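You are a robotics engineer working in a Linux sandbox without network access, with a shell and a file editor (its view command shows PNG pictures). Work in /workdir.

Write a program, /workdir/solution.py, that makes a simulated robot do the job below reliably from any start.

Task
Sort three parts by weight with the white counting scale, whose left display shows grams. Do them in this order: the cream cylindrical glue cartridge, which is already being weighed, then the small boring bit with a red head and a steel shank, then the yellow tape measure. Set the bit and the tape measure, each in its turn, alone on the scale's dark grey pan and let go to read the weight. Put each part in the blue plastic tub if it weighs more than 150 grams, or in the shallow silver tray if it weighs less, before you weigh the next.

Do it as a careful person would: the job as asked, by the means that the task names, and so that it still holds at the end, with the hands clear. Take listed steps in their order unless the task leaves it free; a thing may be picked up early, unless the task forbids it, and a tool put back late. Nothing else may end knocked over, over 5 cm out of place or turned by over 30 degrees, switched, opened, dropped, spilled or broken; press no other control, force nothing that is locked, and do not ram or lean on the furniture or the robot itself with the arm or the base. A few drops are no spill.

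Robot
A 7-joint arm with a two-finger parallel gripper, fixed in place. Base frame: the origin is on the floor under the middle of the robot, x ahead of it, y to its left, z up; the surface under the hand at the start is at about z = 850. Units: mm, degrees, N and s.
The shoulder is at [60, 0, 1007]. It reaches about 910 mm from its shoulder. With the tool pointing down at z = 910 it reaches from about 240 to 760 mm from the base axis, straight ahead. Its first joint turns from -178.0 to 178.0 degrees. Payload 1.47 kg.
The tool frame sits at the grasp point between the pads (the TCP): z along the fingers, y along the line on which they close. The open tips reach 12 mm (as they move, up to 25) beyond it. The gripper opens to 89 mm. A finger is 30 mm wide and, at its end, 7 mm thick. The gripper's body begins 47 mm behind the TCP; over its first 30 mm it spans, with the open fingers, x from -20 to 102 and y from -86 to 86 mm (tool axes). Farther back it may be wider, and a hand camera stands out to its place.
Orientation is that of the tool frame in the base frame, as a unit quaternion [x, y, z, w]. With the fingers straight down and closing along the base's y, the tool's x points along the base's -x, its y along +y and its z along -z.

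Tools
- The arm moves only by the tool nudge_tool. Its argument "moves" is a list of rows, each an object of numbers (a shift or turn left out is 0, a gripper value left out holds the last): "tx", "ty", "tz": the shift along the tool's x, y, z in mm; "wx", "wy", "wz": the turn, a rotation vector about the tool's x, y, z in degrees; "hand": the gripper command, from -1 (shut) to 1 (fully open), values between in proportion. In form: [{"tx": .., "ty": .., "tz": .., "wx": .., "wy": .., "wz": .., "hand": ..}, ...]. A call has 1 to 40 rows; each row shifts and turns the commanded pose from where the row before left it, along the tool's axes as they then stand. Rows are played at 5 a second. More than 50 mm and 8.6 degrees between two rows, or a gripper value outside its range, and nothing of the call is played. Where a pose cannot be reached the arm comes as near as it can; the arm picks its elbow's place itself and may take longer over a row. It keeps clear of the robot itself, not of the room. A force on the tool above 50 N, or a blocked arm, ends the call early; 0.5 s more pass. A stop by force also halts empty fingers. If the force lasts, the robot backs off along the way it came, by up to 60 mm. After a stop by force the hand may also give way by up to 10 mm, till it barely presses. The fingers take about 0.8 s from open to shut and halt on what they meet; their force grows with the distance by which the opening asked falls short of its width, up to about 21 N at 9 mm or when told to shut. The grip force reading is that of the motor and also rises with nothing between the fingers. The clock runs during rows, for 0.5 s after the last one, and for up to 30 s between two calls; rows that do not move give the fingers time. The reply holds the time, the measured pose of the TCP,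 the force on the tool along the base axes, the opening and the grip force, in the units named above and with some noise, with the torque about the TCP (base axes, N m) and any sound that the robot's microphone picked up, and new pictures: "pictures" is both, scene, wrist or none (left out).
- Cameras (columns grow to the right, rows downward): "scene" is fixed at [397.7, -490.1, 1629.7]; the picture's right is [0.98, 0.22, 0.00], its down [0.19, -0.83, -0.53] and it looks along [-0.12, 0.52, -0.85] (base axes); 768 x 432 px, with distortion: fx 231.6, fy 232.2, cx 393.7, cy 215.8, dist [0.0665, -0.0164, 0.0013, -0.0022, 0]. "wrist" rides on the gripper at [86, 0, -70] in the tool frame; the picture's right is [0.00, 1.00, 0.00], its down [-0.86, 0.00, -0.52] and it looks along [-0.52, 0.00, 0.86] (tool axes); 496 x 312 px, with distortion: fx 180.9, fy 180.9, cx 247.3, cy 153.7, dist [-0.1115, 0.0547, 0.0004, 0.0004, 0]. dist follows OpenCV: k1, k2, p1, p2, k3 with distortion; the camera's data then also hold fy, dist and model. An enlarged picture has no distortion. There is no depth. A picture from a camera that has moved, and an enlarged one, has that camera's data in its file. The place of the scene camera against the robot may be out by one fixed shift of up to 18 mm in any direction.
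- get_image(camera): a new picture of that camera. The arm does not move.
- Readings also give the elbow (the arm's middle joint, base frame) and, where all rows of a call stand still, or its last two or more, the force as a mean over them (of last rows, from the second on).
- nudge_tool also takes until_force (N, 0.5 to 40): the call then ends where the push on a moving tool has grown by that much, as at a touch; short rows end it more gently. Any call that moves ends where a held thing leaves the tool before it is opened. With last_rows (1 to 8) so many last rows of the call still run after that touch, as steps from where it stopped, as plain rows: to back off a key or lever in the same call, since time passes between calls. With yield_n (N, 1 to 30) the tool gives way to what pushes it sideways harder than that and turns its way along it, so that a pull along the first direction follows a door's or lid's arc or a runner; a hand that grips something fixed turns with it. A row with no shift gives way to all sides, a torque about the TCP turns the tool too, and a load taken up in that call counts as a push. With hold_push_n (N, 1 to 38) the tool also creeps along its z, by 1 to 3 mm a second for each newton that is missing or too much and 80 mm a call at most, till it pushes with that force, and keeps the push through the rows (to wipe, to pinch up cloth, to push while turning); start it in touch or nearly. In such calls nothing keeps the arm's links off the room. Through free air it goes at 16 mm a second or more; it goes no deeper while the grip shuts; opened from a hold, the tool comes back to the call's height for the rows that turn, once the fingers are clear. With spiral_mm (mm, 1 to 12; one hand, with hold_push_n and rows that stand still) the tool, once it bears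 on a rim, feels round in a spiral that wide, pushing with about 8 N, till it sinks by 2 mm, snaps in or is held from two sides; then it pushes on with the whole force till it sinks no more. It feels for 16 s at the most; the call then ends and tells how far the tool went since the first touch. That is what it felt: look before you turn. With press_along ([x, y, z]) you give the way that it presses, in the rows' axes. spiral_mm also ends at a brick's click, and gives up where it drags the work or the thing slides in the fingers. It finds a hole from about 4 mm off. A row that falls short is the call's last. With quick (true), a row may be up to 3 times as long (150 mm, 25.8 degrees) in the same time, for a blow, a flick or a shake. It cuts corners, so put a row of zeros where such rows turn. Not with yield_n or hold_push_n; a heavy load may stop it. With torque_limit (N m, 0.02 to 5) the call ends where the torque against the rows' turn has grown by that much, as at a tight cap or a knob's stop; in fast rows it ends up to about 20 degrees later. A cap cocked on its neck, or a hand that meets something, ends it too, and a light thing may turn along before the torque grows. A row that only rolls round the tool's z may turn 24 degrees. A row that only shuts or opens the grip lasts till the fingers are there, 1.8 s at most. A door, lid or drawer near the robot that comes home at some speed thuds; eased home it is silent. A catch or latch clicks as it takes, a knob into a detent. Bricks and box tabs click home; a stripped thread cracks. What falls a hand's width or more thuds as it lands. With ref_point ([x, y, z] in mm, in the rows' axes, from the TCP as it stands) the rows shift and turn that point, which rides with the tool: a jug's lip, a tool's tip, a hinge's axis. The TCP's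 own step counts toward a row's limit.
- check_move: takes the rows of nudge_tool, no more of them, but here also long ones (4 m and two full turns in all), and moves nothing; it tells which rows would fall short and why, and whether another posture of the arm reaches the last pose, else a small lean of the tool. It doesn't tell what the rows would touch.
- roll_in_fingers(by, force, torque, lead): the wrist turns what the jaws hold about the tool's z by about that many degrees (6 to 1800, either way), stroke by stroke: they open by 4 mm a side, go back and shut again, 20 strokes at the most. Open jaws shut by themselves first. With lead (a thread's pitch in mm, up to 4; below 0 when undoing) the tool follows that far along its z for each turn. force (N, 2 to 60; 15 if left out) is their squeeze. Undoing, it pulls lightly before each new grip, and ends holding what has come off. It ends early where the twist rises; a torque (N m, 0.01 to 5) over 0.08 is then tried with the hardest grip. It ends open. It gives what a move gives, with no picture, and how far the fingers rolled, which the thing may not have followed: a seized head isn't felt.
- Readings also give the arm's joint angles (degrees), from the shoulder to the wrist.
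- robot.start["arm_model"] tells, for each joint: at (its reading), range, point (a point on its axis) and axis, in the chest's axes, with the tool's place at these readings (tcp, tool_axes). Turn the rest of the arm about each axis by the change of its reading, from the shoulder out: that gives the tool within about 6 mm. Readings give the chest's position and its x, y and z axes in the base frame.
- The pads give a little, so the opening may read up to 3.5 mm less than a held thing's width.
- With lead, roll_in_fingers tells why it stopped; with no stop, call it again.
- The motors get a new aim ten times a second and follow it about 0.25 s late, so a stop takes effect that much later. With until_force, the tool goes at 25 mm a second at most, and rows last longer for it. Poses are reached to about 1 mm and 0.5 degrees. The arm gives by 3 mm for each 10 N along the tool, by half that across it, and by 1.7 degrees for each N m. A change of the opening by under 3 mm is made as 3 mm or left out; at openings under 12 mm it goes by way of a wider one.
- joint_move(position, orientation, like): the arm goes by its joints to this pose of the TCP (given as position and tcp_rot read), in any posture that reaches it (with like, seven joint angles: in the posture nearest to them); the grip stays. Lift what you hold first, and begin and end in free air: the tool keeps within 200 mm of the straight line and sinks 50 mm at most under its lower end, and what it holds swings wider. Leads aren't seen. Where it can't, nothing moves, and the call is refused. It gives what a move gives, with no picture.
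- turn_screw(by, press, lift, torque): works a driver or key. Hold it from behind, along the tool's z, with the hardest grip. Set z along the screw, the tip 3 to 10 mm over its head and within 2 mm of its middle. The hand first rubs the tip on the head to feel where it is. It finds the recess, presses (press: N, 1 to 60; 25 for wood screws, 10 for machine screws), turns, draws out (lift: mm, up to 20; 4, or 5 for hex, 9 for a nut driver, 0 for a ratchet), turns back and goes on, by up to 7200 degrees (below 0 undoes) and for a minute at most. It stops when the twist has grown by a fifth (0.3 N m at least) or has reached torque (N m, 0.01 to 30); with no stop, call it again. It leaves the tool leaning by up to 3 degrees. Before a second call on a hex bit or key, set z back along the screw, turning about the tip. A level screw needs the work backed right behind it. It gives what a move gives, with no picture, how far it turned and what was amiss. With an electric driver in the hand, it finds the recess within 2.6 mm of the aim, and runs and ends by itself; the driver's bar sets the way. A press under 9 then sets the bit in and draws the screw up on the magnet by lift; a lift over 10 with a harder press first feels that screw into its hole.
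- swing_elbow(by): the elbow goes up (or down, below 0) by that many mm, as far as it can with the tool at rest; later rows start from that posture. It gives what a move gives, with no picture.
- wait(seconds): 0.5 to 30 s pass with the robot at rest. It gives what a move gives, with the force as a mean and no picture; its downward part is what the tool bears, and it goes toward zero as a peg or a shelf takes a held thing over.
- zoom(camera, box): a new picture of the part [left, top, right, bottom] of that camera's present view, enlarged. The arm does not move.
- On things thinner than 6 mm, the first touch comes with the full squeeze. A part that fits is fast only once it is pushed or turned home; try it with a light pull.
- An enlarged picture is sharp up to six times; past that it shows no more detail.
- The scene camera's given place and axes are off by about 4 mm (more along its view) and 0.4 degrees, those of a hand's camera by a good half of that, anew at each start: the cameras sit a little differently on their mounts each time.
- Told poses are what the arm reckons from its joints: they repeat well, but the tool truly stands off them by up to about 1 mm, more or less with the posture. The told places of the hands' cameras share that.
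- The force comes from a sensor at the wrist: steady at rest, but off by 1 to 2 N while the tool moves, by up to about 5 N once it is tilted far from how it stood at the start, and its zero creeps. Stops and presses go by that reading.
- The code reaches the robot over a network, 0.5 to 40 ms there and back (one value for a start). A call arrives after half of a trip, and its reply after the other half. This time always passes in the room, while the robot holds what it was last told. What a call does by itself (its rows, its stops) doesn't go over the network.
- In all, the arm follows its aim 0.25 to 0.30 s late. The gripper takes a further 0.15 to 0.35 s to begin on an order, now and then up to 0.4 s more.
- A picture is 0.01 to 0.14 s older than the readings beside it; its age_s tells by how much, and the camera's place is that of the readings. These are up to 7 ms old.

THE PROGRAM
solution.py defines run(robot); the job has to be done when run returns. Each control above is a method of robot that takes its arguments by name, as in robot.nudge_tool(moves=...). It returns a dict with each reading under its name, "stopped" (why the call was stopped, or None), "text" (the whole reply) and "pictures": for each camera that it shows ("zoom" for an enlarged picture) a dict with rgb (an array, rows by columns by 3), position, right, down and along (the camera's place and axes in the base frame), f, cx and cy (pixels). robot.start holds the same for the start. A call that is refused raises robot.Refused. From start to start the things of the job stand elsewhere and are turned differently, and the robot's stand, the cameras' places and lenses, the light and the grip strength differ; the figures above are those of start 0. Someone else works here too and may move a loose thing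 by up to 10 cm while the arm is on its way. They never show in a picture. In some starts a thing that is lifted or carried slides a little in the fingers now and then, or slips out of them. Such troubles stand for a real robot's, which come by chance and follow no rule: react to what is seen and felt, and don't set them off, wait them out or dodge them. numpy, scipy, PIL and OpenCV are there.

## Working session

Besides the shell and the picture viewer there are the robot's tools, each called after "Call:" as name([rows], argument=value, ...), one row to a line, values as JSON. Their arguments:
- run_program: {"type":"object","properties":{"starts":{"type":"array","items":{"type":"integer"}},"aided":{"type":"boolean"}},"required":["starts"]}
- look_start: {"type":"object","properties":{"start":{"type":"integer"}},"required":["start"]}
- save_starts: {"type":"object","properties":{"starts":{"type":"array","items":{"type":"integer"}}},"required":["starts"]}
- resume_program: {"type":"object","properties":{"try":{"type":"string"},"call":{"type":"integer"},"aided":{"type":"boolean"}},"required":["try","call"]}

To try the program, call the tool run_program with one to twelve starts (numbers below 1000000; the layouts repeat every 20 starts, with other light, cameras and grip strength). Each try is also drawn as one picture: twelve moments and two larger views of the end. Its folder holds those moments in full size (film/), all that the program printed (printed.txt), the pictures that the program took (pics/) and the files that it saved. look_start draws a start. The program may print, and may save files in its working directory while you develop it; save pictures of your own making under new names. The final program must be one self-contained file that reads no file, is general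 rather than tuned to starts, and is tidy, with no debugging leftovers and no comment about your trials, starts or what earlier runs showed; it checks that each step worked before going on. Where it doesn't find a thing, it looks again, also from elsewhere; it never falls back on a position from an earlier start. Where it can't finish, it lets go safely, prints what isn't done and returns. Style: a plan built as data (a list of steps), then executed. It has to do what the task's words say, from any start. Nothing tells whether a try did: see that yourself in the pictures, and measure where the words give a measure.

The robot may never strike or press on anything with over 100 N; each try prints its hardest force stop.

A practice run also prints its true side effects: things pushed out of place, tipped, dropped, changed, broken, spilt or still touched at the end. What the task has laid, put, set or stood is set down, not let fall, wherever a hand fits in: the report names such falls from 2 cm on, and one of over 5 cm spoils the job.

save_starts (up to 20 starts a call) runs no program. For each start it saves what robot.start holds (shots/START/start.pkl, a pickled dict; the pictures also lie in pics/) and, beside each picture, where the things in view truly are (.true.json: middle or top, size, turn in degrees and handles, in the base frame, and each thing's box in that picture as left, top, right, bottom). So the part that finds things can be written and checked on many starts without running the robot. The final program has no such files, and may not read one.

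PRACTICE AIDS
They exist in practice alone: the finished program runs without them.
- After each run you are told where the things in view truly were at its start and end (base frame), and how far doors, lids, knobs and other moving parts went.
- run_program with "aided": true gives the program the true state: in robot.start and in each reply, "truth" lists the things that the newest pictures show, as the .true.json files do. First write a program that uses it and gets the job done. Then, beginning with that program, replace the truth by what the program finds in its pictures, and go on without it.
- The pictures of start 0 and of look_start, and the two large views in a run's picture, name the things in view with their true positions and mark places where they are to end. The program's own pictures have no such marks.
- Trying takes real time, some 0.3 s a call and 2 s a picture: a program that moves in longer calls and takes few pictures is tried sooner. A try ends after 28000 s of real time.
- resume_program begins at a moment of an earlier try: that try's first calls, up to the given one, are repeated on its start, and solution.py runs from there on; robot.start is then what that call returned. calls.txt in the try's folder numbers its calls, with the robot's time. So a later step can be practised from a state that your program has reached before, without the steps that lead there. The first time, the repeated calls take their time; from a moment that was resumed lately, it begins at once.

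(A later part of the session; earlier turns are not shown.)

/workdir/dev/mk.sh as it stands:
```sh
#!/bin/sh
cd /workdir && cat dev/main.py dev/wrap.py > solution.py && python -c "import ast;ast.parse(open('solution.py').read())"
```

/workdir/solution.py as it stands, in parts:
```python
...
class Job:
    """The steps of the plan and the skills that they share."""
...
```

```bash
cd /workdir; cat runs/035_start2404/printed.txt; cut -c1-150 runs/035_start2404/calls.txt | sed -n '200,420p' | awk 'NR%1==0' | cut -c1-110 | head -150
```

```text
glue cartridge: 197 g, for the tub
boring bit: 90 g, for the tray
tape measure: 200 g, for the tub
the tape measure fell out of the fingers
trying again: stopped in row 7: the held thing left the tool; the commanded pose is now the measured one
the tape measure fell out of the fingers
trying again: stopped in row 10: the held thing left the tool; the commanded pose is now the measured one
the tape measure fell out of the fingers
trying again: stopped in row 4: the held thing left the tool; the commanded pose is now the measured one
the tape measure fell out of the fingers
trying again: stopped in row 5: the held thing left the tool; the commanded pose is now the measured one
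trying again: the fingers closed to 74.3 mm
trying again: the fingers closed to 73.9 mm
trying again: the fingers closed to 74.3 mm
not set down again after its fall: tape measure
200 371.9 s get_image
201 374.8 s nudge_tool
202 374.8 s get_image
203 376.7 s nudge_tool
204 376.7 s get_image
205 385.5 s nudge_tool
206 385.5 s get_image
207 386.9 s nudge_tool
208 388.5 s nudge_tool
209 391.8 s nudge_tool
210 394.0 s nudge_tool
211 395.2 s nudge_tool
212 397.2 s nudge_tool
213 397.9 s nudge_tool
214 399.9 s wait
215 404.0 s nudge_tool
216 404.0 s get_image
217 406.6 s nudge_tool
218 406.6 s get_image
219 414.7 s nudge_tool
220 414.7 s get_image
221 415.6 s nudge_tool
222 417.1 s nudge_tool
223 420.5 s nudge_tool
224 422.5 s nudge_tool
225 423.6 s nudge_tool
226 425.6 s nudge_tool
227 426.4 s nudge_tool
228 428.4 s wait
229 432.2 s nudge_tool
230 432.2 s get_image
231 434.9 s nudge_tool
232 434.9 s get_image
233 441.7 s nudge_tool
234 441.7 s get_image
235 442.7 s nudge_tool
236 444.3 s nudge_tool
237 447.6 s nudge_tool
238 449.6 s nudge_tool
239 450.8 s nudge_tool
240 452.8 s nudge_tool
241 453.5 s nudge_tool
242 455.5 s wait
243 459.4 s nudge_tool
244 459.4 s get_image
245 461.9 s nudge_tool
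246 461.9 s get_image
247 464.4 s nudge_tool
248 464.4 s get_image
249 467.0 s nudge_tool
250 467.0 s get_image
251 468.9 s nudge_tool
252 468.9 s get_image
253 471.4 s nudge_tool
254 471.4 s get_image
255 474.0 s nudge_tool
256 474.0 s get_image
257 477.9 s nudge_tool
258 477.9 s get_image
259 480.2 s nudge_tool
260 480.2 s get_image
261 482.8 s nudge_tool
262 482.8 s get_image
263 486.4 s nudge_tool
264 486.5 s get_image
265 489.0 s nudge_tool
266 489.0 s get_image
267 492.0 s nudge_tool
268 492.0 s get_image
269 492.9 s nudge_tool
270 494.5 s nudge_tool
271 495.3 s nudge_tool
272 497.3 s wait
273 499.9 s nudge_tool
```

```bash
cd /workdir; cat > dev/resume_tape.py <<'EOF'


# ---- dev: begin with the tape measure fallen in the tub
PLAN = [("survey", None), ("sort", "tape measure")]
_init1 = Job.__init__
def _init2(self, robot):
    pics = {c: robot.get_image(camera=c)["pictures"][c] for c in ("wrist", "scene")}
    robot.start = dict(robot.start, pictures=pics)
    _init1(self, robot)
    self.grams = {"tape measure": 200}
    self.fallen = {"tape measure"}
Job.__init__ = _init2
EOF
sh dev/mk.sh; cat dev/resume_tape.py >> solution.py; sed -n '180,204p' runs/035_start2404/calls.txt
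```

```text
180 332.1 s nudge_tool
181 332.1 s get_image
182 334.3 s nudge_tool
183 334.3 s get_image
184 338.5 s nudge_tool
185 338.5 s get_image
186 345.1 s nudge_tool
187 345.1 s get_image
188 352.6 s nudge_tool
189 352.6 s get_image
190 353.7 s nudge_tool
191 355.3 s nudge_tool
192 358.6 s nudge_tool
193 360.4 s nudge_tool
194 362.0 s nudge_tool
195 363.2 s nudge_tool
196 364.7 s nudge_tool
197 366.3 s nudge_tool
198 368.3 s wait
199 371.9 s nudge_tool
200 371.9 s get_image
201 374.8 s nudge_tool
202 374.8 s get_image
203 376.7 s nudge_tool
204 376.7 s get_image
```

Call:
resume_program(try="035_start2404", call=199)

```text
start 2404: the program ran to its end; ended at 452 s after 43 calls; force stops 0; side effects: none; picture: runs/037_start2404/film.png
truly, at the start (base frame, mm): glue cartridge middle [660.0, 63.0, 966.0], turned -50.0 degrees; picking tub middle [670.0, -230.0, 885.0], turned 180.0 degrees; hinge boring bit middle [459.0, 223.0, 881.0], turned 100.0 degrees; drip tray middle [437.0, -649.0, 870.0], turned -129.0 degrees; tape measure middle [381.0, -308.0, 867.0], turned 118.0 degrees
truly, at the end (base frame, mm): glue cartridge middle [619.0, -232.0, 884.0], turned -77.0 degrees; picking tub middle [670.0, -230.0, 885.0], turned 180.0 degrees; hinge boring bit middle [461.0, -619.0, 885.0], turned -44.0 degrees; scale pan top [690.0, 50.0, 936.0], turned -90.0 degrees; drip tray middle [437.0, -649.0, 870.0], turned -129.0 degrees; tape measure middle [726.0, -233.0, 887.0], turned 92.0 degrees; piece weight dial middle [438.0, -50.0, 895.0], turned to -0.0 degrees (shut -60.0, open 60.0); tare button middle [490.0, 140.0, 944.0], slid to -0.0 (shut 0.0, open 4.0); scale pan middle [690.0, 50.0, 930.0], slid to -0.0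 (shut -2.0, open 8.0); counting scale middle [650.0, 50.0, 894.0], turned -90.0 degrees
truly, parts that move: piece weight dial turns from -60 (shut) to 60 (open) degrees: -0 at the start, -0 to -0 on the way, -0 at the end; scale pan slides from -2 (shut) to 8 (open) mm: 0.2 at the start, -0 to 0.2 on the way, -0 at the end; tare button slides from 0 (shut) to 4 (open) mm: -0 at the start, -0 to -0 on the way, -0 at the end; print button slides from 0 (shut) to 4 (open) mm: -0 at the start, -0 to -0 on the way, -0 at the end; printer lid turns from 0 (shut) to 95 (open) degrees: -0 at the start, -0 to -0 on the way, -0 at the end; repair wax stick drawer slides from 0 (shut) to 440 (open) mm: 0 at the start, 0 to 0 on the way, 0 at the end; third bottom third small parts cabinet drawer slides from 0 (shut) to 125 (open) mm: 0 at the start, 0 to 0 on the way, 0 at the end; third bottom right small parts cabinet drawer slides from 0 (shut) to 125 (open) mm: 0 at the start, 0 to 0 on the way, 0 at the end
```

```bash
cd /workdir; cat runs/037_start2404/printed.txt; cut -c1-190 runs/037_start2404/log.txt
```

```text
   #1 get_image
   #2 get_image
> survey 
   #3 joint_move rows=0 uf=None t=374.4 p=[ 332.3 -377.2 1189.8] w=88.4 F=[-0.1  0.  -0.1] j=[-53, -27, -1, 120, -1, 51, 1]  
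   #4 nudge_tool rows=5 uf=None t=376.8 p=[ 330.4 -378.1 1190. ] w=88.4 F=[-0.  -0.3  0. ] j=[-53, -27, -1, 120, -1, 52, 0]  
   #5 get_image
   #6 nudge_tool rows=9 uf=None t=379.2 p=[ 445.3 -259.3 1190.1] w=88.8 F=[-0.2 -0.1  0.2] j=[-41, -27, 5, 120, 4, 52, -3]  
   #7 get_image
   #8 nudge_tool rows=9 uf=None t=381.6 p=[ 512.7 -111.3 1189. ] w=88.4 F=[-0.1  0.2  0.2] j=[-31, -28, 13, 120, 10, 52, -8]  
   #9 get_image
   #10 nudge_tool rows=9 uf=None t=384.0 p=[ 521.6   53.1 1190.2] w=88.4 F=[-0.1 -0.1  0.1] j=[-19, -29, 19, 120, 15, 53, -11]  
   #11 get_image
   #12 nudge_tool rows=9 uf=None t=386.4 p=[ 475.5  209.1 1190.6] w=88.4 F=[-0.3 -0.4 -0.1] j=[-8, -31, 26, 120, 22, 55, -16]  
   #13 get_image
< seen v1 glue s0 [ 621.  -233.4  854.     0. ] m0.97
< seen v1 glue s0 [ 624.5 -231.1  854.     0. ] m0.66
< seen v1 glue s0 [ 624.1 -232.3  854.     0. ] m0.63
< seen v1 glue s0 [ 622.3 -235.1  854.     0. ] m0.77
< seen v1 glue s0 [ 621.3 -235.3  854.     0. ] m0.73
< seen v1 glue s0 [ 621.4 -235.1  854.     0. ] m0.74
< seen v1 bori s0 [ 460.7 -623.9  853.     0. ] m0.98
< seen v1 bori s0 [ 462.7 -622.5  853.     0. ] m0.91
< seen v1 bori s0 [ 462.2 -622.6  853.     0. ] m0.91
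< seen v1 bori s0 [ 461.9 -624.3  853.     0. ] m0.89
< seen v1 bori None
< seen v1 bori None
< seen v1 tape s1 [ 678.8 -194.6  854.   179.9] m0.83
< seen v1 tape s1 [ 684.4 -188.   854.   357.3] m0.67
< seen v1 tape s1 [ 683.  -191.7  854.   177.7] m0.75
< seen v1 tape s1 [ 679.  -197.   854.   181.2] m0.81
< seen v1 tape s1 [ 679.7 -198.   854.   185. ] m0.66
< seen v1 tape None
< survey mount [ 0.1 -0.8 -3.5  0.   0.2  0. ] scale [650.9  48.4 850.    0.2] tub [ 672.7 -231.5  850.    -0.1] tray [ 438.4 -652.9  850.    51.6]glue s0 [ 621.  -233.4  854.     0. ] m0.97
> sort tape measure
> locate tape measure
   #14 swing_elbow rows=0 uf=None t=393.0 p=[ 475.6  208.7 1190.5] w=88.4 F=[-0.4  0.1  0.1] j=[1, -29, 19, 120, 16, 53, -12]  
   #15 nudge_tool rows=16 uf=None t=396.8 p=[ 619.6 -175.   996.8] w=88.4 F=[-0.3 -0.2 -0.1] j=[-21, 5, 4, 116, -1, 34, 1]  
   #16 get_image
< seen v1 tape s1 [ 677.4 -195.4  854.     0.7] m0.86
> approach tape measure tub
> best_grip tape measure tub
< best_grip c19.6 h34/65 p10 tw84 yaw67 hover963
> look_round 
   #17 nudge_tool rows=10 uf=None t=401.9 p=[ 518.3 -358.  1064.9] w=88.8 F=[-0.1 -0.4 -0.3] j=[-31, 2, -7, 108, 0, 46, 0]  
   #18 get_image
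   #19 nudge_tool rows=15 uf=None t=405.6 p=[ 639.6   29.5 1066.2] w=88.4 F=[-0.1  0.2  0.1] j=[-9, 1, 12, 108, 0, 45, 0]  
   #20 get_image
> best_grip tape measure tub
< best_grip c19.6 h34/65 p10 tw84 yaw67 hover963
   #21 nudge_tool rows=13 uf=None t=411.0 p=[ 676.7 -196.1  963.1] w=88.4 F=[ 0.  -0.3  0.3] j=[-29, 37, 12, 67, 3, 76, -86]  
   #22 get_image
< seen v1 tape s1 [ 677.8 -194.9  854.   183.6] m0.68
> pick tape measure
   #23 nudge_tool rows=1 uf=None t=412.0 p=[ 676.7 -196.1  963.1] w=88.4 F=[-0.  -0.3  0.3] j=[-29, 37, 12, 67, 3, 76, -86]  
   #24 nudge_tool rows=5 uf=None t=413.6 p=[ 676.7 -196.1  963.1] w=88.4 F=[ 0.  -0.3  0.3] j=[-29, 37, 12, 67, 3, 76, -86]  
   #25 nudge_tool rows=14 uf=5 t=417.0 p=[ 676.9 -197.   892.9] w=88.4 F=[-0.2 -0.3 -0.1] j=[-29, 39, 12, 76, 2, 65, -88]  
   #26 nudge_tool rows=1 uf=None t=418.7 p=[ 676.9 -196.8  892.7] w=74.3 F=[-0.4 -0.3  0. ] j=[-29, 39, 12, 75, 2, 66, -88]  
   #27 nudge_tool rows=7 uf=None t=420.7 p=[ 676.7 -196.8  963.7] w=74.3 F=[-0.2 -0.3 -1.8] j=[-29, 37, 12, 67, 3, 76, -86]  
> still_there tub
   #28 get_image
< still_there True
> place tub
< placement c0.3 p10 tw-1 [ 721.7 -231.2  893.9] hover990
   #29 nudge_tool rows=24 uf=None t=426.6 p=[ 722.  -231.1  989.4] w=73.9 F=[-0.2 -0.3 -1.7] j=[-16, 42, -6, 56, 3, 72, 0]  
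> still_there tub
   #30 get_image
< still_there True
> lower 
   #31 nudge_tool rows=40 uf=2.5 t=434.1 p=[ 723.2 -231.3  892.6] w=73.9 F=[-0.1  0.  -1.4] j=[-16, 43, -5, 70, 4, 57, 0] stopped in row 35: the force on the tool changed by as much as was a
   #32 nudge_tool rows=1 uf=None t=435.2 p=[ 723.2 -231.4  892.7] w=88.8 F=[-0.1  0.  -0.4] j=[-16, 43, -5, 70, 4, 57, 0]  
   #33 nudge_tool rows=7 uf=None t=437.2 p=[ 723.1 -231.8  957.6] w=88.8 F=[-0.2  0.1  0.2] j=[-16, 42, -5, 62, 4, 67, 0]  
   #34 nudge_tool rows=1 uf=None t=438.0 p=[ 723.1 -231.7  957.4] w=88.8 F=[-0.   0.1 -0.1] j=[-16, 42, -5, 62, 4, 67, 0]  
> inspect tub
   #35 nudge_tool rows=10 uf=None t=440.6 p=[ 605.7 -206.5 1149.4] w=88.8 F=[-0.5 -0.1 -0.1] j=[-14, 2, -7, 94, 0, 59, 0]  
   #36 get_image
> locate tape measure
   #37 nudge_tool rows=9 uf=None t=443.5 p=[ 663.4 -209.9  995.4] w=88.8 F=[-0.2 -0.1  0.1] j=[-14, 15, -6, 102, 3, 38, -2]  
   #38 get_image
< seen v1 tape s1 [ 727.3 -235.1  854.   272.5] m0.84
> finish 
> recover 
   #39 nudge_tool rows=1 uf=None t=444.4 p=[ 663.3 -210.   995.6] w=88.8 F=[-0.3 -0.2  0.1] j=[-14, 15, -6, 102, 3, 38, -2]  
   #40 nudge_tool rows=5 uf=None t=446.1 p=[ 663.2 -210.2  995.5] w=88.8 F=[-0.4 -0.1  0. ] j=[-14, 15, -6, 102, 2, 38, -1]  
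   #41 nudge_tool rows=1 uf=None t=446.8 p=[ 663.2 -210.2  995.6] w=88.8 F=[-0.4 -0.1  0.1] j=[-14, 15, -6, 102, 2, 38, -1]  
   #42 wait rows=0 uf=None t=448.8 p=[ 663.2 -210.2  995.6] w=88.8 F=[-0.4 -0.1  0.1] j=[-14, 15, -6, 102, 2, 38, -1]  
   #43 nudge_tool rows=11 uf=None t=451.6 p=[ 510.8 -110.6 1189.7] w=88.8 F=[-0.6  0.  -0.2] j=[-10, -27, -3, 120, -2, 52, 1]  
cpu 12.7
```

View /workdir/runs/037_start2404/film.png

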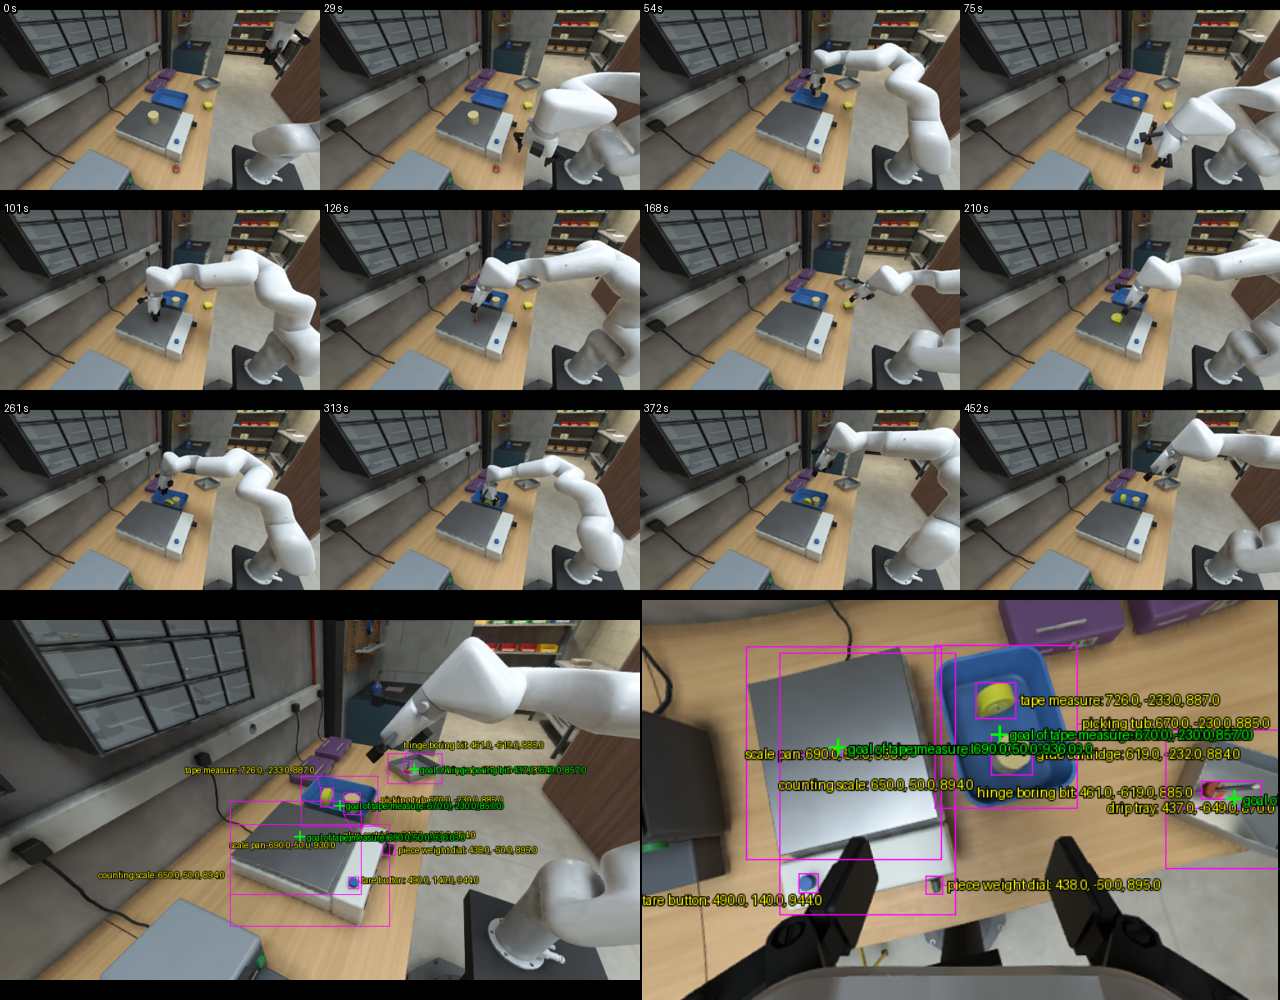

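```bash
cd /workdir; cp dev/main.py solution.py; python -c "import ast;ast.parse(open('solution.py').read())"; grep -n -i -E "open\(|pickle|truth|debug|start [0-9]|trial" solution.py; md5sum solution.py dev/main_v8.py
```

```text
48800869fd9170a4e15998c6f9e05d3b  solution.py
48800869fd9170a4e15998c6f9e05d3b  dev/main_v8.py
```

Call:
run_program(starts=[3010,3111,3212,3313,3414,3515,3616,3717,3818,3919])

```text
start 3010: the program ran to its end; ended at 316 s after 167 calls; force stops 0; side effects: none; picture: runs/038_start3010/film.png
truly, at the start (base frame, mm): glue cartridge middle [640.0, 167.0, 966.0], turned -18.0 degrees; picking tub middle [720.0, -130.0, 885.0], turned -180.0 degrees; hinge boring bit middle [477.0, 325.0, 881.0], turned -69.0 degrees; scale pan top [740.0, 150.0, 936.0], turned -90.0 degrees; drip tray middle [519.0, -527.0, 870.0], turned 42.0 degrees; tape measure middle [415.0, -236.0, 867.0], turned -107.0 degrees; piece weight dial middle [488.0, 50.0, 895.0], turned to -0.0 degrees (shut -60.0, open 60.0); tare button middle [540.0, 240.0, 944.0], slid to -0.0 (shut 0.0, open 4.0)
truly, at the end (base frame, mm): glue cartridge middle [670.0, -132.0, 884.0], turned -60.0 degrees; picking tub middle [720.0, -130.0, 885.0], turned -180.0 degrees; hinge boring bit middle [520.0, -531.0, 885.0], turned 131.0 degrees; scale pan top [740.0, 150.0, 936.0], turned -90.0 degrees; drip tray middle [519.0, -527.0, 870.0], turned 42.0 degrees; tape measure middle [772.0, -132.0, 871.0], turned -103.0 degrees; piece weight dial middle [488.0, 50.0, 895.0], turned to -0.0 degrees (shut -60.0, open 60.0)
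truly, parts that move: piece weight dial turns from -60 (shut) to 60 (open) degrees: -0 at the start, -0 to -0 on the way, -0 at the end; tare button slides from 0 (shut) to 4 (open) mm: -0 at the start, -0 to -0 on the way, -0 at the end; scale pan slides from -2 (shut) to 8 (open) mm: 0.2 at the start, -0 to 0.4 on the way, -0 at the end; print button slides from 0 (shut) to 4 (open) mm: -0 at the start, -0 to -0 on the way, -0 at the end; printer lid turns from 0 (shut) to 95 (open) degrees: -0 at the start, -0 to -0 on the way, -0 at the end; repair wax stick drawer slides from 0 (shut) to 440 (open) mm: 0 at the start, 0 to 0 on the way, 0 at the end; third bottom right small parts cabinet drawer slides from 0 (shut) to 125 (open) mm: 0 at the start, 0 to 0 on the way, 0 at the end
glue cartridge: 197 g, for the tub
boring bit: 90 g, for the tray
the boring bit fell out of the fingers
trying again: stopped in row 5: the held thing left the tool; the commanded pose is now the measured one
tape measure: 200 g, for the tub

start 3111: the program ran to its end; ended at 292 s after 157 calls; force stops 0; side effects: none; picture: runs/038_start3111/film.png
truly, at the start (base frame, mm): glue cartridge middle [648.0, 65.0, 966.0], turned -82.0 degrees; picking tub middle [620.0, -180.0, 885.0], turned -180.0 degrees; hinge boring bit middle [305.0, 557.0, 881.0], turned -94.0 degrees; scale pan top [640.0, 100.0, 936.0], turned -90.0 degrees; drip tray middle [435.0, -454.0, 870.0], turned -48.0 degrees; tape measure middle [342.0, -144.0, 867.0], turned -118.0 degrees; tare button middle [440.0, 190.0, 944.0], slid to -0.0 (shut 0.0, open 4.0); print button middle [554.0, 415.0, 931.0], slid to -0.0 (shut 0.0, open 4.0); printer lid middle [669.0, 470.0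, 966.0], turned to -0.0 degrees (shut 0.0, open 95.0); piece weight dial middle [388.0, 0.0, 895.0], turned to -0.0 degrees (shut -60.0, open 60.0); counting scale middle [600.0, 100.0, 894.0], turned -90.0 degrees; label printer middle [630.0, 470.0, 901.0], turned -90.0 degrees; scale pan middle [640.0, 100.0, 930.0], slid to 0.2 (shut -2.0, open 8.0)
truly, at the end (base frame, mm): glue cartridge middle [672.0, -176.0, 884.0], turned -106.0 degrees; picking tub middle [620.0, -180.0, 885.0], turned -180.0 degrees; hinge boring bit middle [435.0, -451.0, 885.0], turned 149.0 degrees; scale pan top [640.0, 100.0, 936.0], turned -90.0 degrees; drip tray middle [435.0, -454.0, 870.0], turned -48.0 degrees; tape measure middle [582.0, -178.0, 871.0], turned -50.0 degrees; piece weight dial middle [388.0, 0.0, 895.0], turned to -0.0 degrees (shut -60.0, open 60.0); scale pan middle [640.0, 100.0, 930.0], slid to -0.0 (shut -2.0, open 8.0); counting scale middle [600.0, 100.0, 894.0], turned -90.0 degrees
truly, parts that move: tare button slides from 0 (shut) to 4 (open) mm: -0 at the start, -0 to -0 on the way, -0 at the end; print button slides from 0 (shut) to 4 (open) mm: -0 at the start, -0 to -0 on the way, -0 at the end; printer lid turns from 0 (shut) to 95 (open) degrees: -0 at the start, -0 to -0 on the way, -0 at the end; piece weight dial turns from -60 (shut) to 60 (open) degrees: -0 at the start, -0 to -0 on the way, -0 at the end; scale pan slides from -2 (shut) to 8 (open) mm: 0.2 at the start, -0 to 0.2 on the way, -0 at the end; gauge plunger slides from 0 (shut) to 45 (open) mm: -0 at the start, -0 to -0 on the way, -0 at the end
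glue cartridge: 197 g, for the tub
boring bit: 90 g, for the tray
tape measure: 200 g, for the tub

start 3212: the program ran to its end; ended at 334 s after 176 calls; force stops 0; side effects: none; picture: runs/038_start3212/film.png
truly, at the start (base frame, mm): glue cartridge middle [652.0, 249.0, 966.0], turned -106.0 degrees; picking tub middle [615.0, -250.0, 885.0], turned -75.0 degrees; hinge boring bit middle [573.0, 394.0, 881.0], turned 68.0 degrees; scale pan top [640.0, 150.0, 936.0], turned -90.0 degrees; drip tray middle [527.0, -540.0, 870.0], turned -130.0 degrees; tape measure middle [434.0, -224.0, 867.0], turned 102.0 degrees
truly, at the end (base frame, mm): glue cartridge middle [629.0, -298.0, 884.0], turned 178.0 degrees; picking tub middle [615.0, -250.0, 885.0], turned -75.0 degrees; hinge boring bit middle [528.0, -540.0, 885.0], turned -13.0 degrees; scale pan top [640.0, 150.0, 936.0], turned -90.0 degrees; drip tray middle [527.0, -540.0, 870.0], turned -130.0 degrees; tape measure middle [603.0, -201.0, 871.0], turned 48.0 degrees; piece weight dial middle [388.0, 50.0, 895.0], turned to -0.0 degrees (shut -60.0, open 60.0)
truly, parts that move: piece weight dial turns from -60 (shut) to 60 (open) degrees: -0 at the start, -0 to -0 on the way, -0 at the end; scale pan slides from -2 (shut) to 8 (open) mm: 0.2 at the start, -0 to 0.2 on the way, -0 at the end; tare button slides from 0 (shut) to 4 (open) mm: -0 at the start, -0 to -0 on the way, -0 at the end; third bottom right small parts cabinet drawer slides from 0 (shut) to 125 (open) mm: 0 at the start, 0 to 0 on the way, 0 at the end; third bottom third small parts cabinet drawer slides from 0 (shut) to 125 (open) mm: 0 at the start, 0 to 0 on the way, 0 at the end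; third bottom second small parts cabinet drawer slides from 0 (shut) to 125 (open) mm: 0 at the start, 0 to 0 on the way, 0 at the end; print button slides from 0 (shut) to 4 (open) mm: -0 at the start, -0 to -0 on the way, -0 at the end; printer lid turns from 0 (shut) to 95 (open) degrees: -0 at the start, -0 to -0 on the way, -0 at the end
glue cartridge: 197 g, for the tub
boring bit: 90 g, for the tray
the tape measure fell out of the fingers
trying again: stopped in row 6: the held thing left the tool; the commanded pose is now the measured one
tape measure: 200 g, for the tub

start 3313: the program ran to its end; ended at 295 s after 154 calls; force stops 0; side effects: none; picture: runs/038_start3313/film.png
truly, at the start (base frame, mm): glue cartridge middle [528.0, 694.0, 966.0], turned -55.0 degrees; picking tub middle [641.0, 180.0, 885.0], turned 35.0 degrees; hinge boring bit middle [32.0, 713.0, 881.0], turned -100.0 degrees; scale pan top [453.0, 594.0, 936.0], turned -45.0 degrees; drip tray middle [856.0, 0.0, 870.0], turned 63.0 degrees; tape measure middle [345.0, 272.0, 867.0], turned 112.0 degrees; piece weight dial middle [345.0, 345.0, 895.0], turned to -0.0 degrees (shut -60.0, open 60.0)
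truly, at the end (base frame, mm): glue cartridge middle [671.0, 224.0, 884.0], turned -34.0 degrees; picking tub middle [641.0, 180.0, 885.0], turned 35.0 degrees; hinge boring bit middle [857.0, 0.0, 885.0], turned -175.0 degrees; scale pan top [453.0, 594.0, 936.0], turned -45.0 degrees; drip tray middle [856.0, 0.0, 870.0], turned 63.0 degrees; tape measure middle [600.0, 151.0, 871.0], turned 1.0 degrees; piece weight dial middle [345.0, 345.0, 895.0], turned to -0.0 degrees (shut -60.0, open 60.0)
truly, parts that move: piece weight dial turns from -60 (shut) to 60 (open) degrees: -0 at the start, -0 to -0 on the way, -0 at the end; tare button slides from 0 (shut) to 4 (open) mm: -0 at the start, -0 to -0 on the way, -0 at the end; scale pan slides from -2 (shut) to 8 (open) mm: 0.2 at the start, -0 to 0.2 on the way, -0 at the end; print button slides from 0 (shut) to 4 (open) mm: -0 at the start, -0 to -0 on the way, -0 at the end; third bottom right small parts cabinet drawer slides from 0 (shut) to 125 (open) mm: 0 at the start, 0 to 0 on the way, 0 at the end; printer lid turns from 0 (shut) to 95 (open) degrees: -0 at the start, -0 to -0 on the way, -0 at the end
glue cartridge: 197 g, for the tub
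boring bit: 90 g, for the tray
tape measure: 200 g, for the tub

start 3414: the program ran to its end; ended at 779 s after 428 calls; force stops 0; side effects: none; picture: runs/038_start3414/film.png
truly, at the start (base frame, mm): glue cartridge middle [551.0, 149.0, 967.0], turned 114.0 degrees; picking tub middle [636.0, -159.0, 885.0], turned -4.0 degrees; hinge boring bit middle [465.0, 494.0, 881.0], turned 169.0 degrees; scale pan top [690.0, 100.0, 936.0], turned -90.0 degrees; drip tray middle [554.0, -450.0, 870.0], turned -100.0 degrees; tape measure middle [398.0, -139.0, 867.0], turned 172.0 degrees; tare button middle [490.0, 190.0, 944.0], slid to -0.0 (shut 0.0, open 4.0); piece weight dial middle [438.0, 0.0, 895.0], turned to -0.0 degrees (shut -60.0, open 60.0)
truly, at the end (base frame, mm): glue cartridge middle [689.0, -167.0, 884.0], turned 87.0 degrees; picking tub middle [636.0, -167.0, 885.0], turned -4.0 degrees; hinge boring bit middle [683.0, -43.0, 934.0], turned -152.0 degrees; scale pan top [690.0, 100.0, 936.0], turned -90.0 degrees; drip tray middle [554.0, -450.0, 870.0], turned -100.0 degrees; tape measure middle [398.0, -139.0, 867.0], turned 172.0 degrees; piece weight dial middle [438.0, 0.0, 895.0], turned to -0.0 degrees (shut -60.0, open 60.0); scale pan middle [690.0, 100.0, 930.0], slid to 0.0 (shut -2.0, open 8.0)
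truly, parts that move: tare button slides from 0 (shut) to 4 (open) mm: -0 at the start, -0 to -0 on the way, -0 at the end; piece weight dial turns from -60 (shut) to 60 (open) degrees: -0 at the start, -0 to -0 on the way, -0 at the end; scale pan slides from -2 (shut) to 8 (open) mm: 0.1 at the start, -0 to 0.3 on the way, 0 at the end; print button slides from 0 (shut) to 4 (open) mm: -0 at the start, -0 to -0 on the way, -0 at the end; printer lid turns from 0 (shut) to 95 (open) degrees: -0 at the start, -0 to -0 on the way, -0 at the end; repair wax stick drawer slides from 0 (shut) to 440 (open) mm: 0 at the start, 0 to 0 on the way, 0 at the end; gauge plunger slides from 0 (shut) to 45 (open) mm: -0 at the start, -0 to -0 on the way, -0 at the end; third bottom right small parts cabinet drawer slides from 0 (shut) to 125 (open) mm: 0 at the start, 0 to 0 on the way, 0 at the end
glue cartridge: 200 g, for the tub
the boring bit fell out of the fingers
trying again: stopped in row 7: the held thing left the tool; the commanded pose is now the measured one
the boring bit fell out of the fingers
trying again: stopped in row 6: the held thing left the tool; the commanded pose is now the measured one
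boring bit: 90 g, for the tray
the boring bit fell out of the fingers
trying again: stopped in row 8: the held thing left the tool; the commanded pose is now the measured one
the boring bit fell out of the fingers
trying again: stopped in row 6: the held thing left the tool; the commanded pose is now the measured one
trying again: the fingers closed to 0.0 mm
trying again: the fingers closed to 0.0 mm
trying again: the fingers closed to 0.0 mm
trying again: the fingers closed to 0.0 mm
trying again: the fingers closed to 0.0 mm
trying again: the fingers closed to 0.0 mm
trying again: the fingers closed to 0.0 mm
trying again: the fingers closed to 0.0 mm
trying again: the fingers closed to 0.0 mm
not set down again after its fall: boring bit
trying again: the fingers closed to 0.0 mm
stopped: too many failed attempts
not done: sort boring bit, weigh tape measure, sort tape measure, confirm

start 3515: the program ran to its end; ended at 297 s after 163 calls; force stops 0; side effects: none; picture: runs/038_start3515/film.png
truly, at the start (base frame, mm): glue cartridge middle [549.0, 5.0, 967.0], turned 157.0 degrees; picking tub middle [670.0, -180.0, 885.0], turned 180.0 degrees; hinge boring bit middle [385.0, 465.0, 881.0], turned 35.0 degrees; scale pan top [690.0, 100.0, 936.0], turned -90.0 degrees; drip tray middle [463.0, -611.0, 870.0], turned 168.0 degrees; tape measure middle [398.0, -198.0, 867.0], turned 60.0 degrees; piece weight dial middle [438.0, 0.0, 895.0], turned to -0.0 degrees (shut -60.0, open 60.0); tare button middle [490.0, 190.0, 944.0], slid to -0.0 (shut 0.0, open 4.0); scale pan middle [690.0, 100.0, 930.0], slid to 0.1 (shut -2.0, open 8.0); counting scale middle [650.0, 100.0, 894.0], turned -90.0 degrees
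truly, at the end (base frame, mm): glue cartridge middle [622.0, -180.0, 884.0], turned 147.0 degrees; picking tub middle [670.0, -180.0, 885.0], turned -180.0 degrees; hinge boring bit middle [433.0, -608.0, 885.0], turned -80.0 degrees; scale pan top [690.0, 100.0, 936.0], turned -90.0 degrees; drip tray middle [463.0, -611.0, 870.0], turned 169.0 degrees; tape measure middle [720.0, -179.0, 871.0], turned 131.0 degrees; piece weight dial middle [438.0, 0.0, 895.0], turned to -0.0 degrees (shut -60.0, open 60.0)
truly, parts that move: piece weight dial turns from -60 (shut) to 60 (open) degrees: -0 at the start, -0 to -0 on the way, -0 at the end; tare button slides from 0 (shut) to 4 (open) mm: -0 at the start, -0 to -0 on the way, -0 at the end; scale pan slides from -2 (shut) to 8 (open) mm: 0.1 at the start, -0 to 0.2 on the way, -0 at the end; print button slides from 0 (shut) to 4 (open) mm: -0 at the start, -0 to -0 on the way, -0 at the end; printer lid turns from 0 (shut) to 95 (open) degrees: -0 at the start, -0 to -0 on the way, -0 at the end; repair wax stick drawer slides from 0 (shut) to 440 (open) mm: 0 at the start, 0 to 0 on the way, 0 at the end; gauge plunger slides from 0 (shut) to 45 (open) mm: -0 at the start, -0 to -0 on the way, -0 at the end
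glue cartridge: 200 g, for the tub
boring bit: 90 g, for the tray
tape measure: 200 g, for the tub

start 3616: the program ran to its end; ended at 308 s after 165 calls; force stops 0; side effects: none; picture: runs/038_start3616/film.png
truly, at the start (base frame, mm): glue cartridge middle [570.0, 164.0, 966.0], turned -154.0 degrees; picking tub middle [670.0, -130.0, 885.0], turned 180.0 degrees; hinge boring bit middle [569.0, 341.0, 881.0], turned -113.0 degrees; scale pan top [690.0, 150.0, 936.0], turned -90.0 degrees; drip tray middle [577.0, -609.0, 870.0], turned 34.0 degrees; tape measure middle [364.0, -217.0, 867.0], turned 145.0 degrees
truly, at the end (base frame, mm): glue cartridge middle [620.0, -132.0, 884.0], turned 176.0 degrees; picking tub middle [670.0, -130.0, 885.0], turned -180.0 degrees; hinge boring bit middle [574.0, -612.0, 885.0], turned 114.0 degrees; scale pan top [690.0, 150.0, 936.0], turned -90.0 degrees; drip tray middle [577.0, -609.0, 870.0], turned 34.0 degrees; tape measure middle [709.0, -132.0, 871.0], turned 138.0 degrees; piece weight dial middle [438.0, 50.0, 895.0], turned to -0.0 degrees (shut -60.0, open 60.0); scale pan middle [690.0, 150.0, 930.0], slid to -0.0 (shut -2.0, open 8.0); tare button middle [490.0, 240.0, 944.0], slid to -0.0 (shut 0.0, open 4.0); counting scale middle [650.0, 150.0, 894.0], turned -90.0 degrees
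truly, parts that move: piece weight dial turns from -60 (shut) to 60 (open) degrees: -0 at the start, -0 to -0 on the way, -0 at the end; scale pan slides from -2 (shut) to 8 (open) mm: 0.2 at the start, -0 to 0.2 on the way, -0 at the end; tare button slides from 0 (shut) to 4 (open) mm: -0 at the start, -0 to -0 on the way, -0 at the end; print button slides from 0 (shut) to 4 (open) mm: -0 at the start, -0 to -0 on the way, -0 at the end; printer lid turns from 0 (shut) to 95 (open) degrees: -0 at the start, -0 to -0 on the way, -0 at the end; repair wax stick drawer slides from 0 (shut) to 440 (open) mm: 0 at the start, 0 to 0 on the way, 0 at the end; third bottom right small parts cabinet drawer slides from 0 (shut) to 125 (open) mm: 0 at the start, 0 to 0 on the way, 0 at the end
glue cartridge: 200 g, for the tub
boring bit: 90 g, for the tray
tape measure: 200 g, for the tub

start 3717: the program ran to its end; ended at 289 s after 158 calls; force stops 0; side effects: none; picture: runs/038_start3717/film.png
truly, at the start (base frame, mm): glue cartridge middle [612.0, 28.0, 966.0], turned -96.0 degrees; picking tub middle [541.0, -229.0, 885.0], turned 102.0 degrees; hinge boring bit middle [531.0, 282.0, 881.0], turned -14.0 degrees; scale pan top [640.0, 100.0, 936.0], turned -90.0 degrees; drip tray middle [446.0, -495.0, 870.0], turned 171.0 degrees; tape measure middle [341.0, -256.0, 867.0], turned 77.0 degrees
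truly, at the end (base frame, mm): glue cartridge middle [550.0, -278.0, 884.0], turned -155.0 degrees; picking tub middle [541.0, -229.0, 885.0], turned 102.0 degrees; hinge boring bit middle [445.0, -495.0, 885.0], turned -158.0 degrees; scale pan top [640.0, 100.0, 936.0], turned -90.0 degrees; drip tray middle [446.0, -495.0, 870.0], turned 171.0 degrees; tape measure middle [535.0, -189.0, 871.0], turned 47.0 degrees; piece weight dial middle [388.0, 0.0, 895.0], turned to -0.0 degrees (shut -60.0, open 60.0)
truly, parts that move: piece weight dial turns from -60 (shut) to 60 (open) degrees: -0 at the start, -0 to -0 on the way, -0 at the end; scale pan slides from -2 (shut) to 8 (open) mm: 0.2 at the start, -0 to 0.2 on the way, -0 at the end; tare button slides from 0 (shut) to 4 (open) mm: -0 at the start, -0 to -0 on the way, -0 at the end; third bottom right small parts cabinet drawer slides from 0 (shut) to 125 (open) mm: 0 at the start, 0 to 0 on the way, 0 at the end; third bottom third small parts cabinet drawer slides from 0 (shut) to 125 (open) mm: 0 at the start, 0 to 0 on the way, 0 at the end; third third right small parts cabinet drawer slides from 0 (shut) to 125 (open) mm: 0 at the start, 0 to 0 on the way, 0 at the end; print button slides from 0 (shut) to 4 (open) mm: -0 at the start, -0 to -0 on the way, -0 at the end; printer lid turns from 0 (shut) to 95 (open) degrees: -0 at the start, -0 to -0 on the way, -0 at the end
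glue cartridge: 197 g, for the tub
boring bit: 90 g, for the tray
tape measure: 200 g, for the tub

start 3818: the program ran to its end; ended at 335 s after 185 calls; force stops 0; side effects: none; picture: runs/038_start3818/film.png
truly, at the start (base frame, mm): glue cartridge middle [737.0, 190.0, 966.0], turned -24.0 degrees; picking tub middle [670.0, -180.0, 885.0], turned -180.0 degrees; hinge boring bit middle [422.0, 500.0, 881.0], turned -102.0 degrees; scale pan top [690.0, 100.0, 936.0], turned -90.0 degrees; drip tray middle [646.0, -543.0, 870.0], turned -105.0 degrees; tape measure middle [419.0, -211.0, 867.0], turned 83.0 degrees; tare button middle [490.0, 190.0, 944.0], slid to -0.0 (shut 0.0, open 4.0); piece weight dial middle [438.0, 0.0, 895.0], turned to -0.0 degrees (shut -60.0, open 60.0)
truly, at the end (base frame, mm): glue cartridge middle [737.0, 190.0, 966.0], turned -24.0 degrees; picking tub middle [670.0, -180.0, 885.0], turned -180.0 degrees; hinge boring bit middle [422.0, 500.0, 881.0], turned -102.0 degrees; scale pan top [690.0, 100.0, 936.0], turned -90.0 degrees; drip tray middle [646.0, -543.0, 870.0], turned -105.0 degrees; tape measure middle [419.0, -211.0, 867.0], turned 83.0 degrees; tare button middle [490.0, 190.0, 944.0], slid to -0.0 (shut 0.0, open 4.0); print button middle [604.0, 415.0, 931.0], slid to -0.0 (shut 0.0, open 4.0)
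truly, parts that move: tare button slides from 0 (shut) to 4 (open) mm: -0 at the start, -0 to -0 on the way, -0 at the end; piece weight dial turns from -60 (shut) to 60 (open) degrees: -0 at the start, -0 to -0 on the way, -0 at the end; scale pan slides from -2 (shut) to 8 (open) mm: 0.2 at the start, 0.2 to 0.2 on the way, 0.2 at the end; print button slides from 0 (shut) to 4 (open) mm: -0 at the start, -0 to -0 on the way, -0 at the end; printer lid turns from 0 (shut) to 95 (open) degrees: -0 at the start, -0 to -0 on the way, -0 at the end; third bottom right small parts cabinet drawer slides from 0 (shut) to 125 (open) mm: 0 at the start, 0 to 0 on the way, 0 at the end; third bottom third small parts cabinet drawer slides from 0 (shut) to 125 (open) mm: 0 at the start, 0 to 0 on the way, 0 at the end; third bottom second small parts cabinet drawer slides from 0 (shut) to 125 (open) mm: 0 at the start, 0 to 0 on the way, 0 at the end
trying again: cannot find the scale or the tray
trying again: cannot find the scale or the tray
trying again: cannot find the scale or the tray
trying again: cannot find the scale or the tray
trying again: cannot find the scale or the tray
trying again: cannot find the scale or the tray
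trying again: cannot find the scale or the tray
trying again: cannot find the scale or the tray
trying again: cannot find the scale or the tray
trying again: cannot find the scale or the tray
trying again: cannot find the scale or the tray
trying again: cannot find the scale or the tray
stopped: too many failed attempts
not done: survey, weigh glue cartridge, sort glue cartridge, weigh boring bit, sort boring bit, weigh tape measure, sort tape measure, confirm

start 3919: the program ran to its end; ended at 274 s after 151 calls; force stops 0; side effects: none; picture: runs/038_start3919/film.png
truly, at the start (base frame, mm): glue cartridge middle [652.0, 97.0, 966.0], turned 38.0 degrees; picking tub middle [685.0, -182.0, 885.0], turned -179.0 degrees; hinge boring bit middle [462.0, 225.0, 881.0], turned 18.0 degrees; scale pan top [740.0, 100.0, 936.0], turned -90.0 degrees; drip tray middle [703.0, -429.0, 870.0], turned 26.0 degrees; tape measure middle [411.0, -356.0, 867.0], turned 95.0 degrees; piece weight dial middle [488.0, 0.0, 895.0], turned to -0.0 degrees (shut -60.0, open 60.0); tare button middle [540.0, 190.0, 944.0], slid to -0.0 (shut 0.0, open 4.0)
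truly, at the end (base frame, mm): glue cartridge middle [636.0, -182.0, 884.0], turned 13.0 degrees; picking tub middle [685.0, -182.0, 885.0], turned -179.0 degrees; hinge boring bit middle [677.0, -442.0, 885.0], turned -15.0 degrees; scale pan top [740.0, 100.0, 936.0], turned -90.0 degrees; drip tray middle [703.0, -429.0, 870.0], turned 26.0 degrees; tape measure middle [736.0, -180.0, 871.0], turned -137.0 degrees; piece weight dial middle [488.0, 0.0, 895.0], turned to -0.0 degrees (shut -60.0, open 60.0); tare button middle [540.0, 190.0, 944.0], slid to -0.0 (shut 0.0, open 4.0)
truly, parts that move: piece weight dial turns from -60 (shut) to 60 (open) degrees: -0 at the start, -0 to -0 on the way, -0 at the end; tare button slides from 0 (shut) to 4 (open) mm: -0 at the start, -0 to -0 on the way, -0 at the end; scale pan slides from -2 (shut) to 8 (open) mm: 0.2 at the start, -0 to 0.2 on the way, -0 at the end; print button slides from 0 (shut) to 4 (open) mm: -0 at the start, -0 to -0 on the way, -0 at the end; printer lid turns from 0 (shut) to 95 (open) degrees: -0 at the start, -0 to -0 on the way, -0 at the end; third bottom third small parts cabinet drawer slides from 0 (shut) to 125 (open) mm: 0 at the start, 0 to 0 on the way, 0 at the end
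glue cartridge: 197 g, for the tub
boring bit: 90 g, for the tray
tape measure: 200 g, for the tub
```

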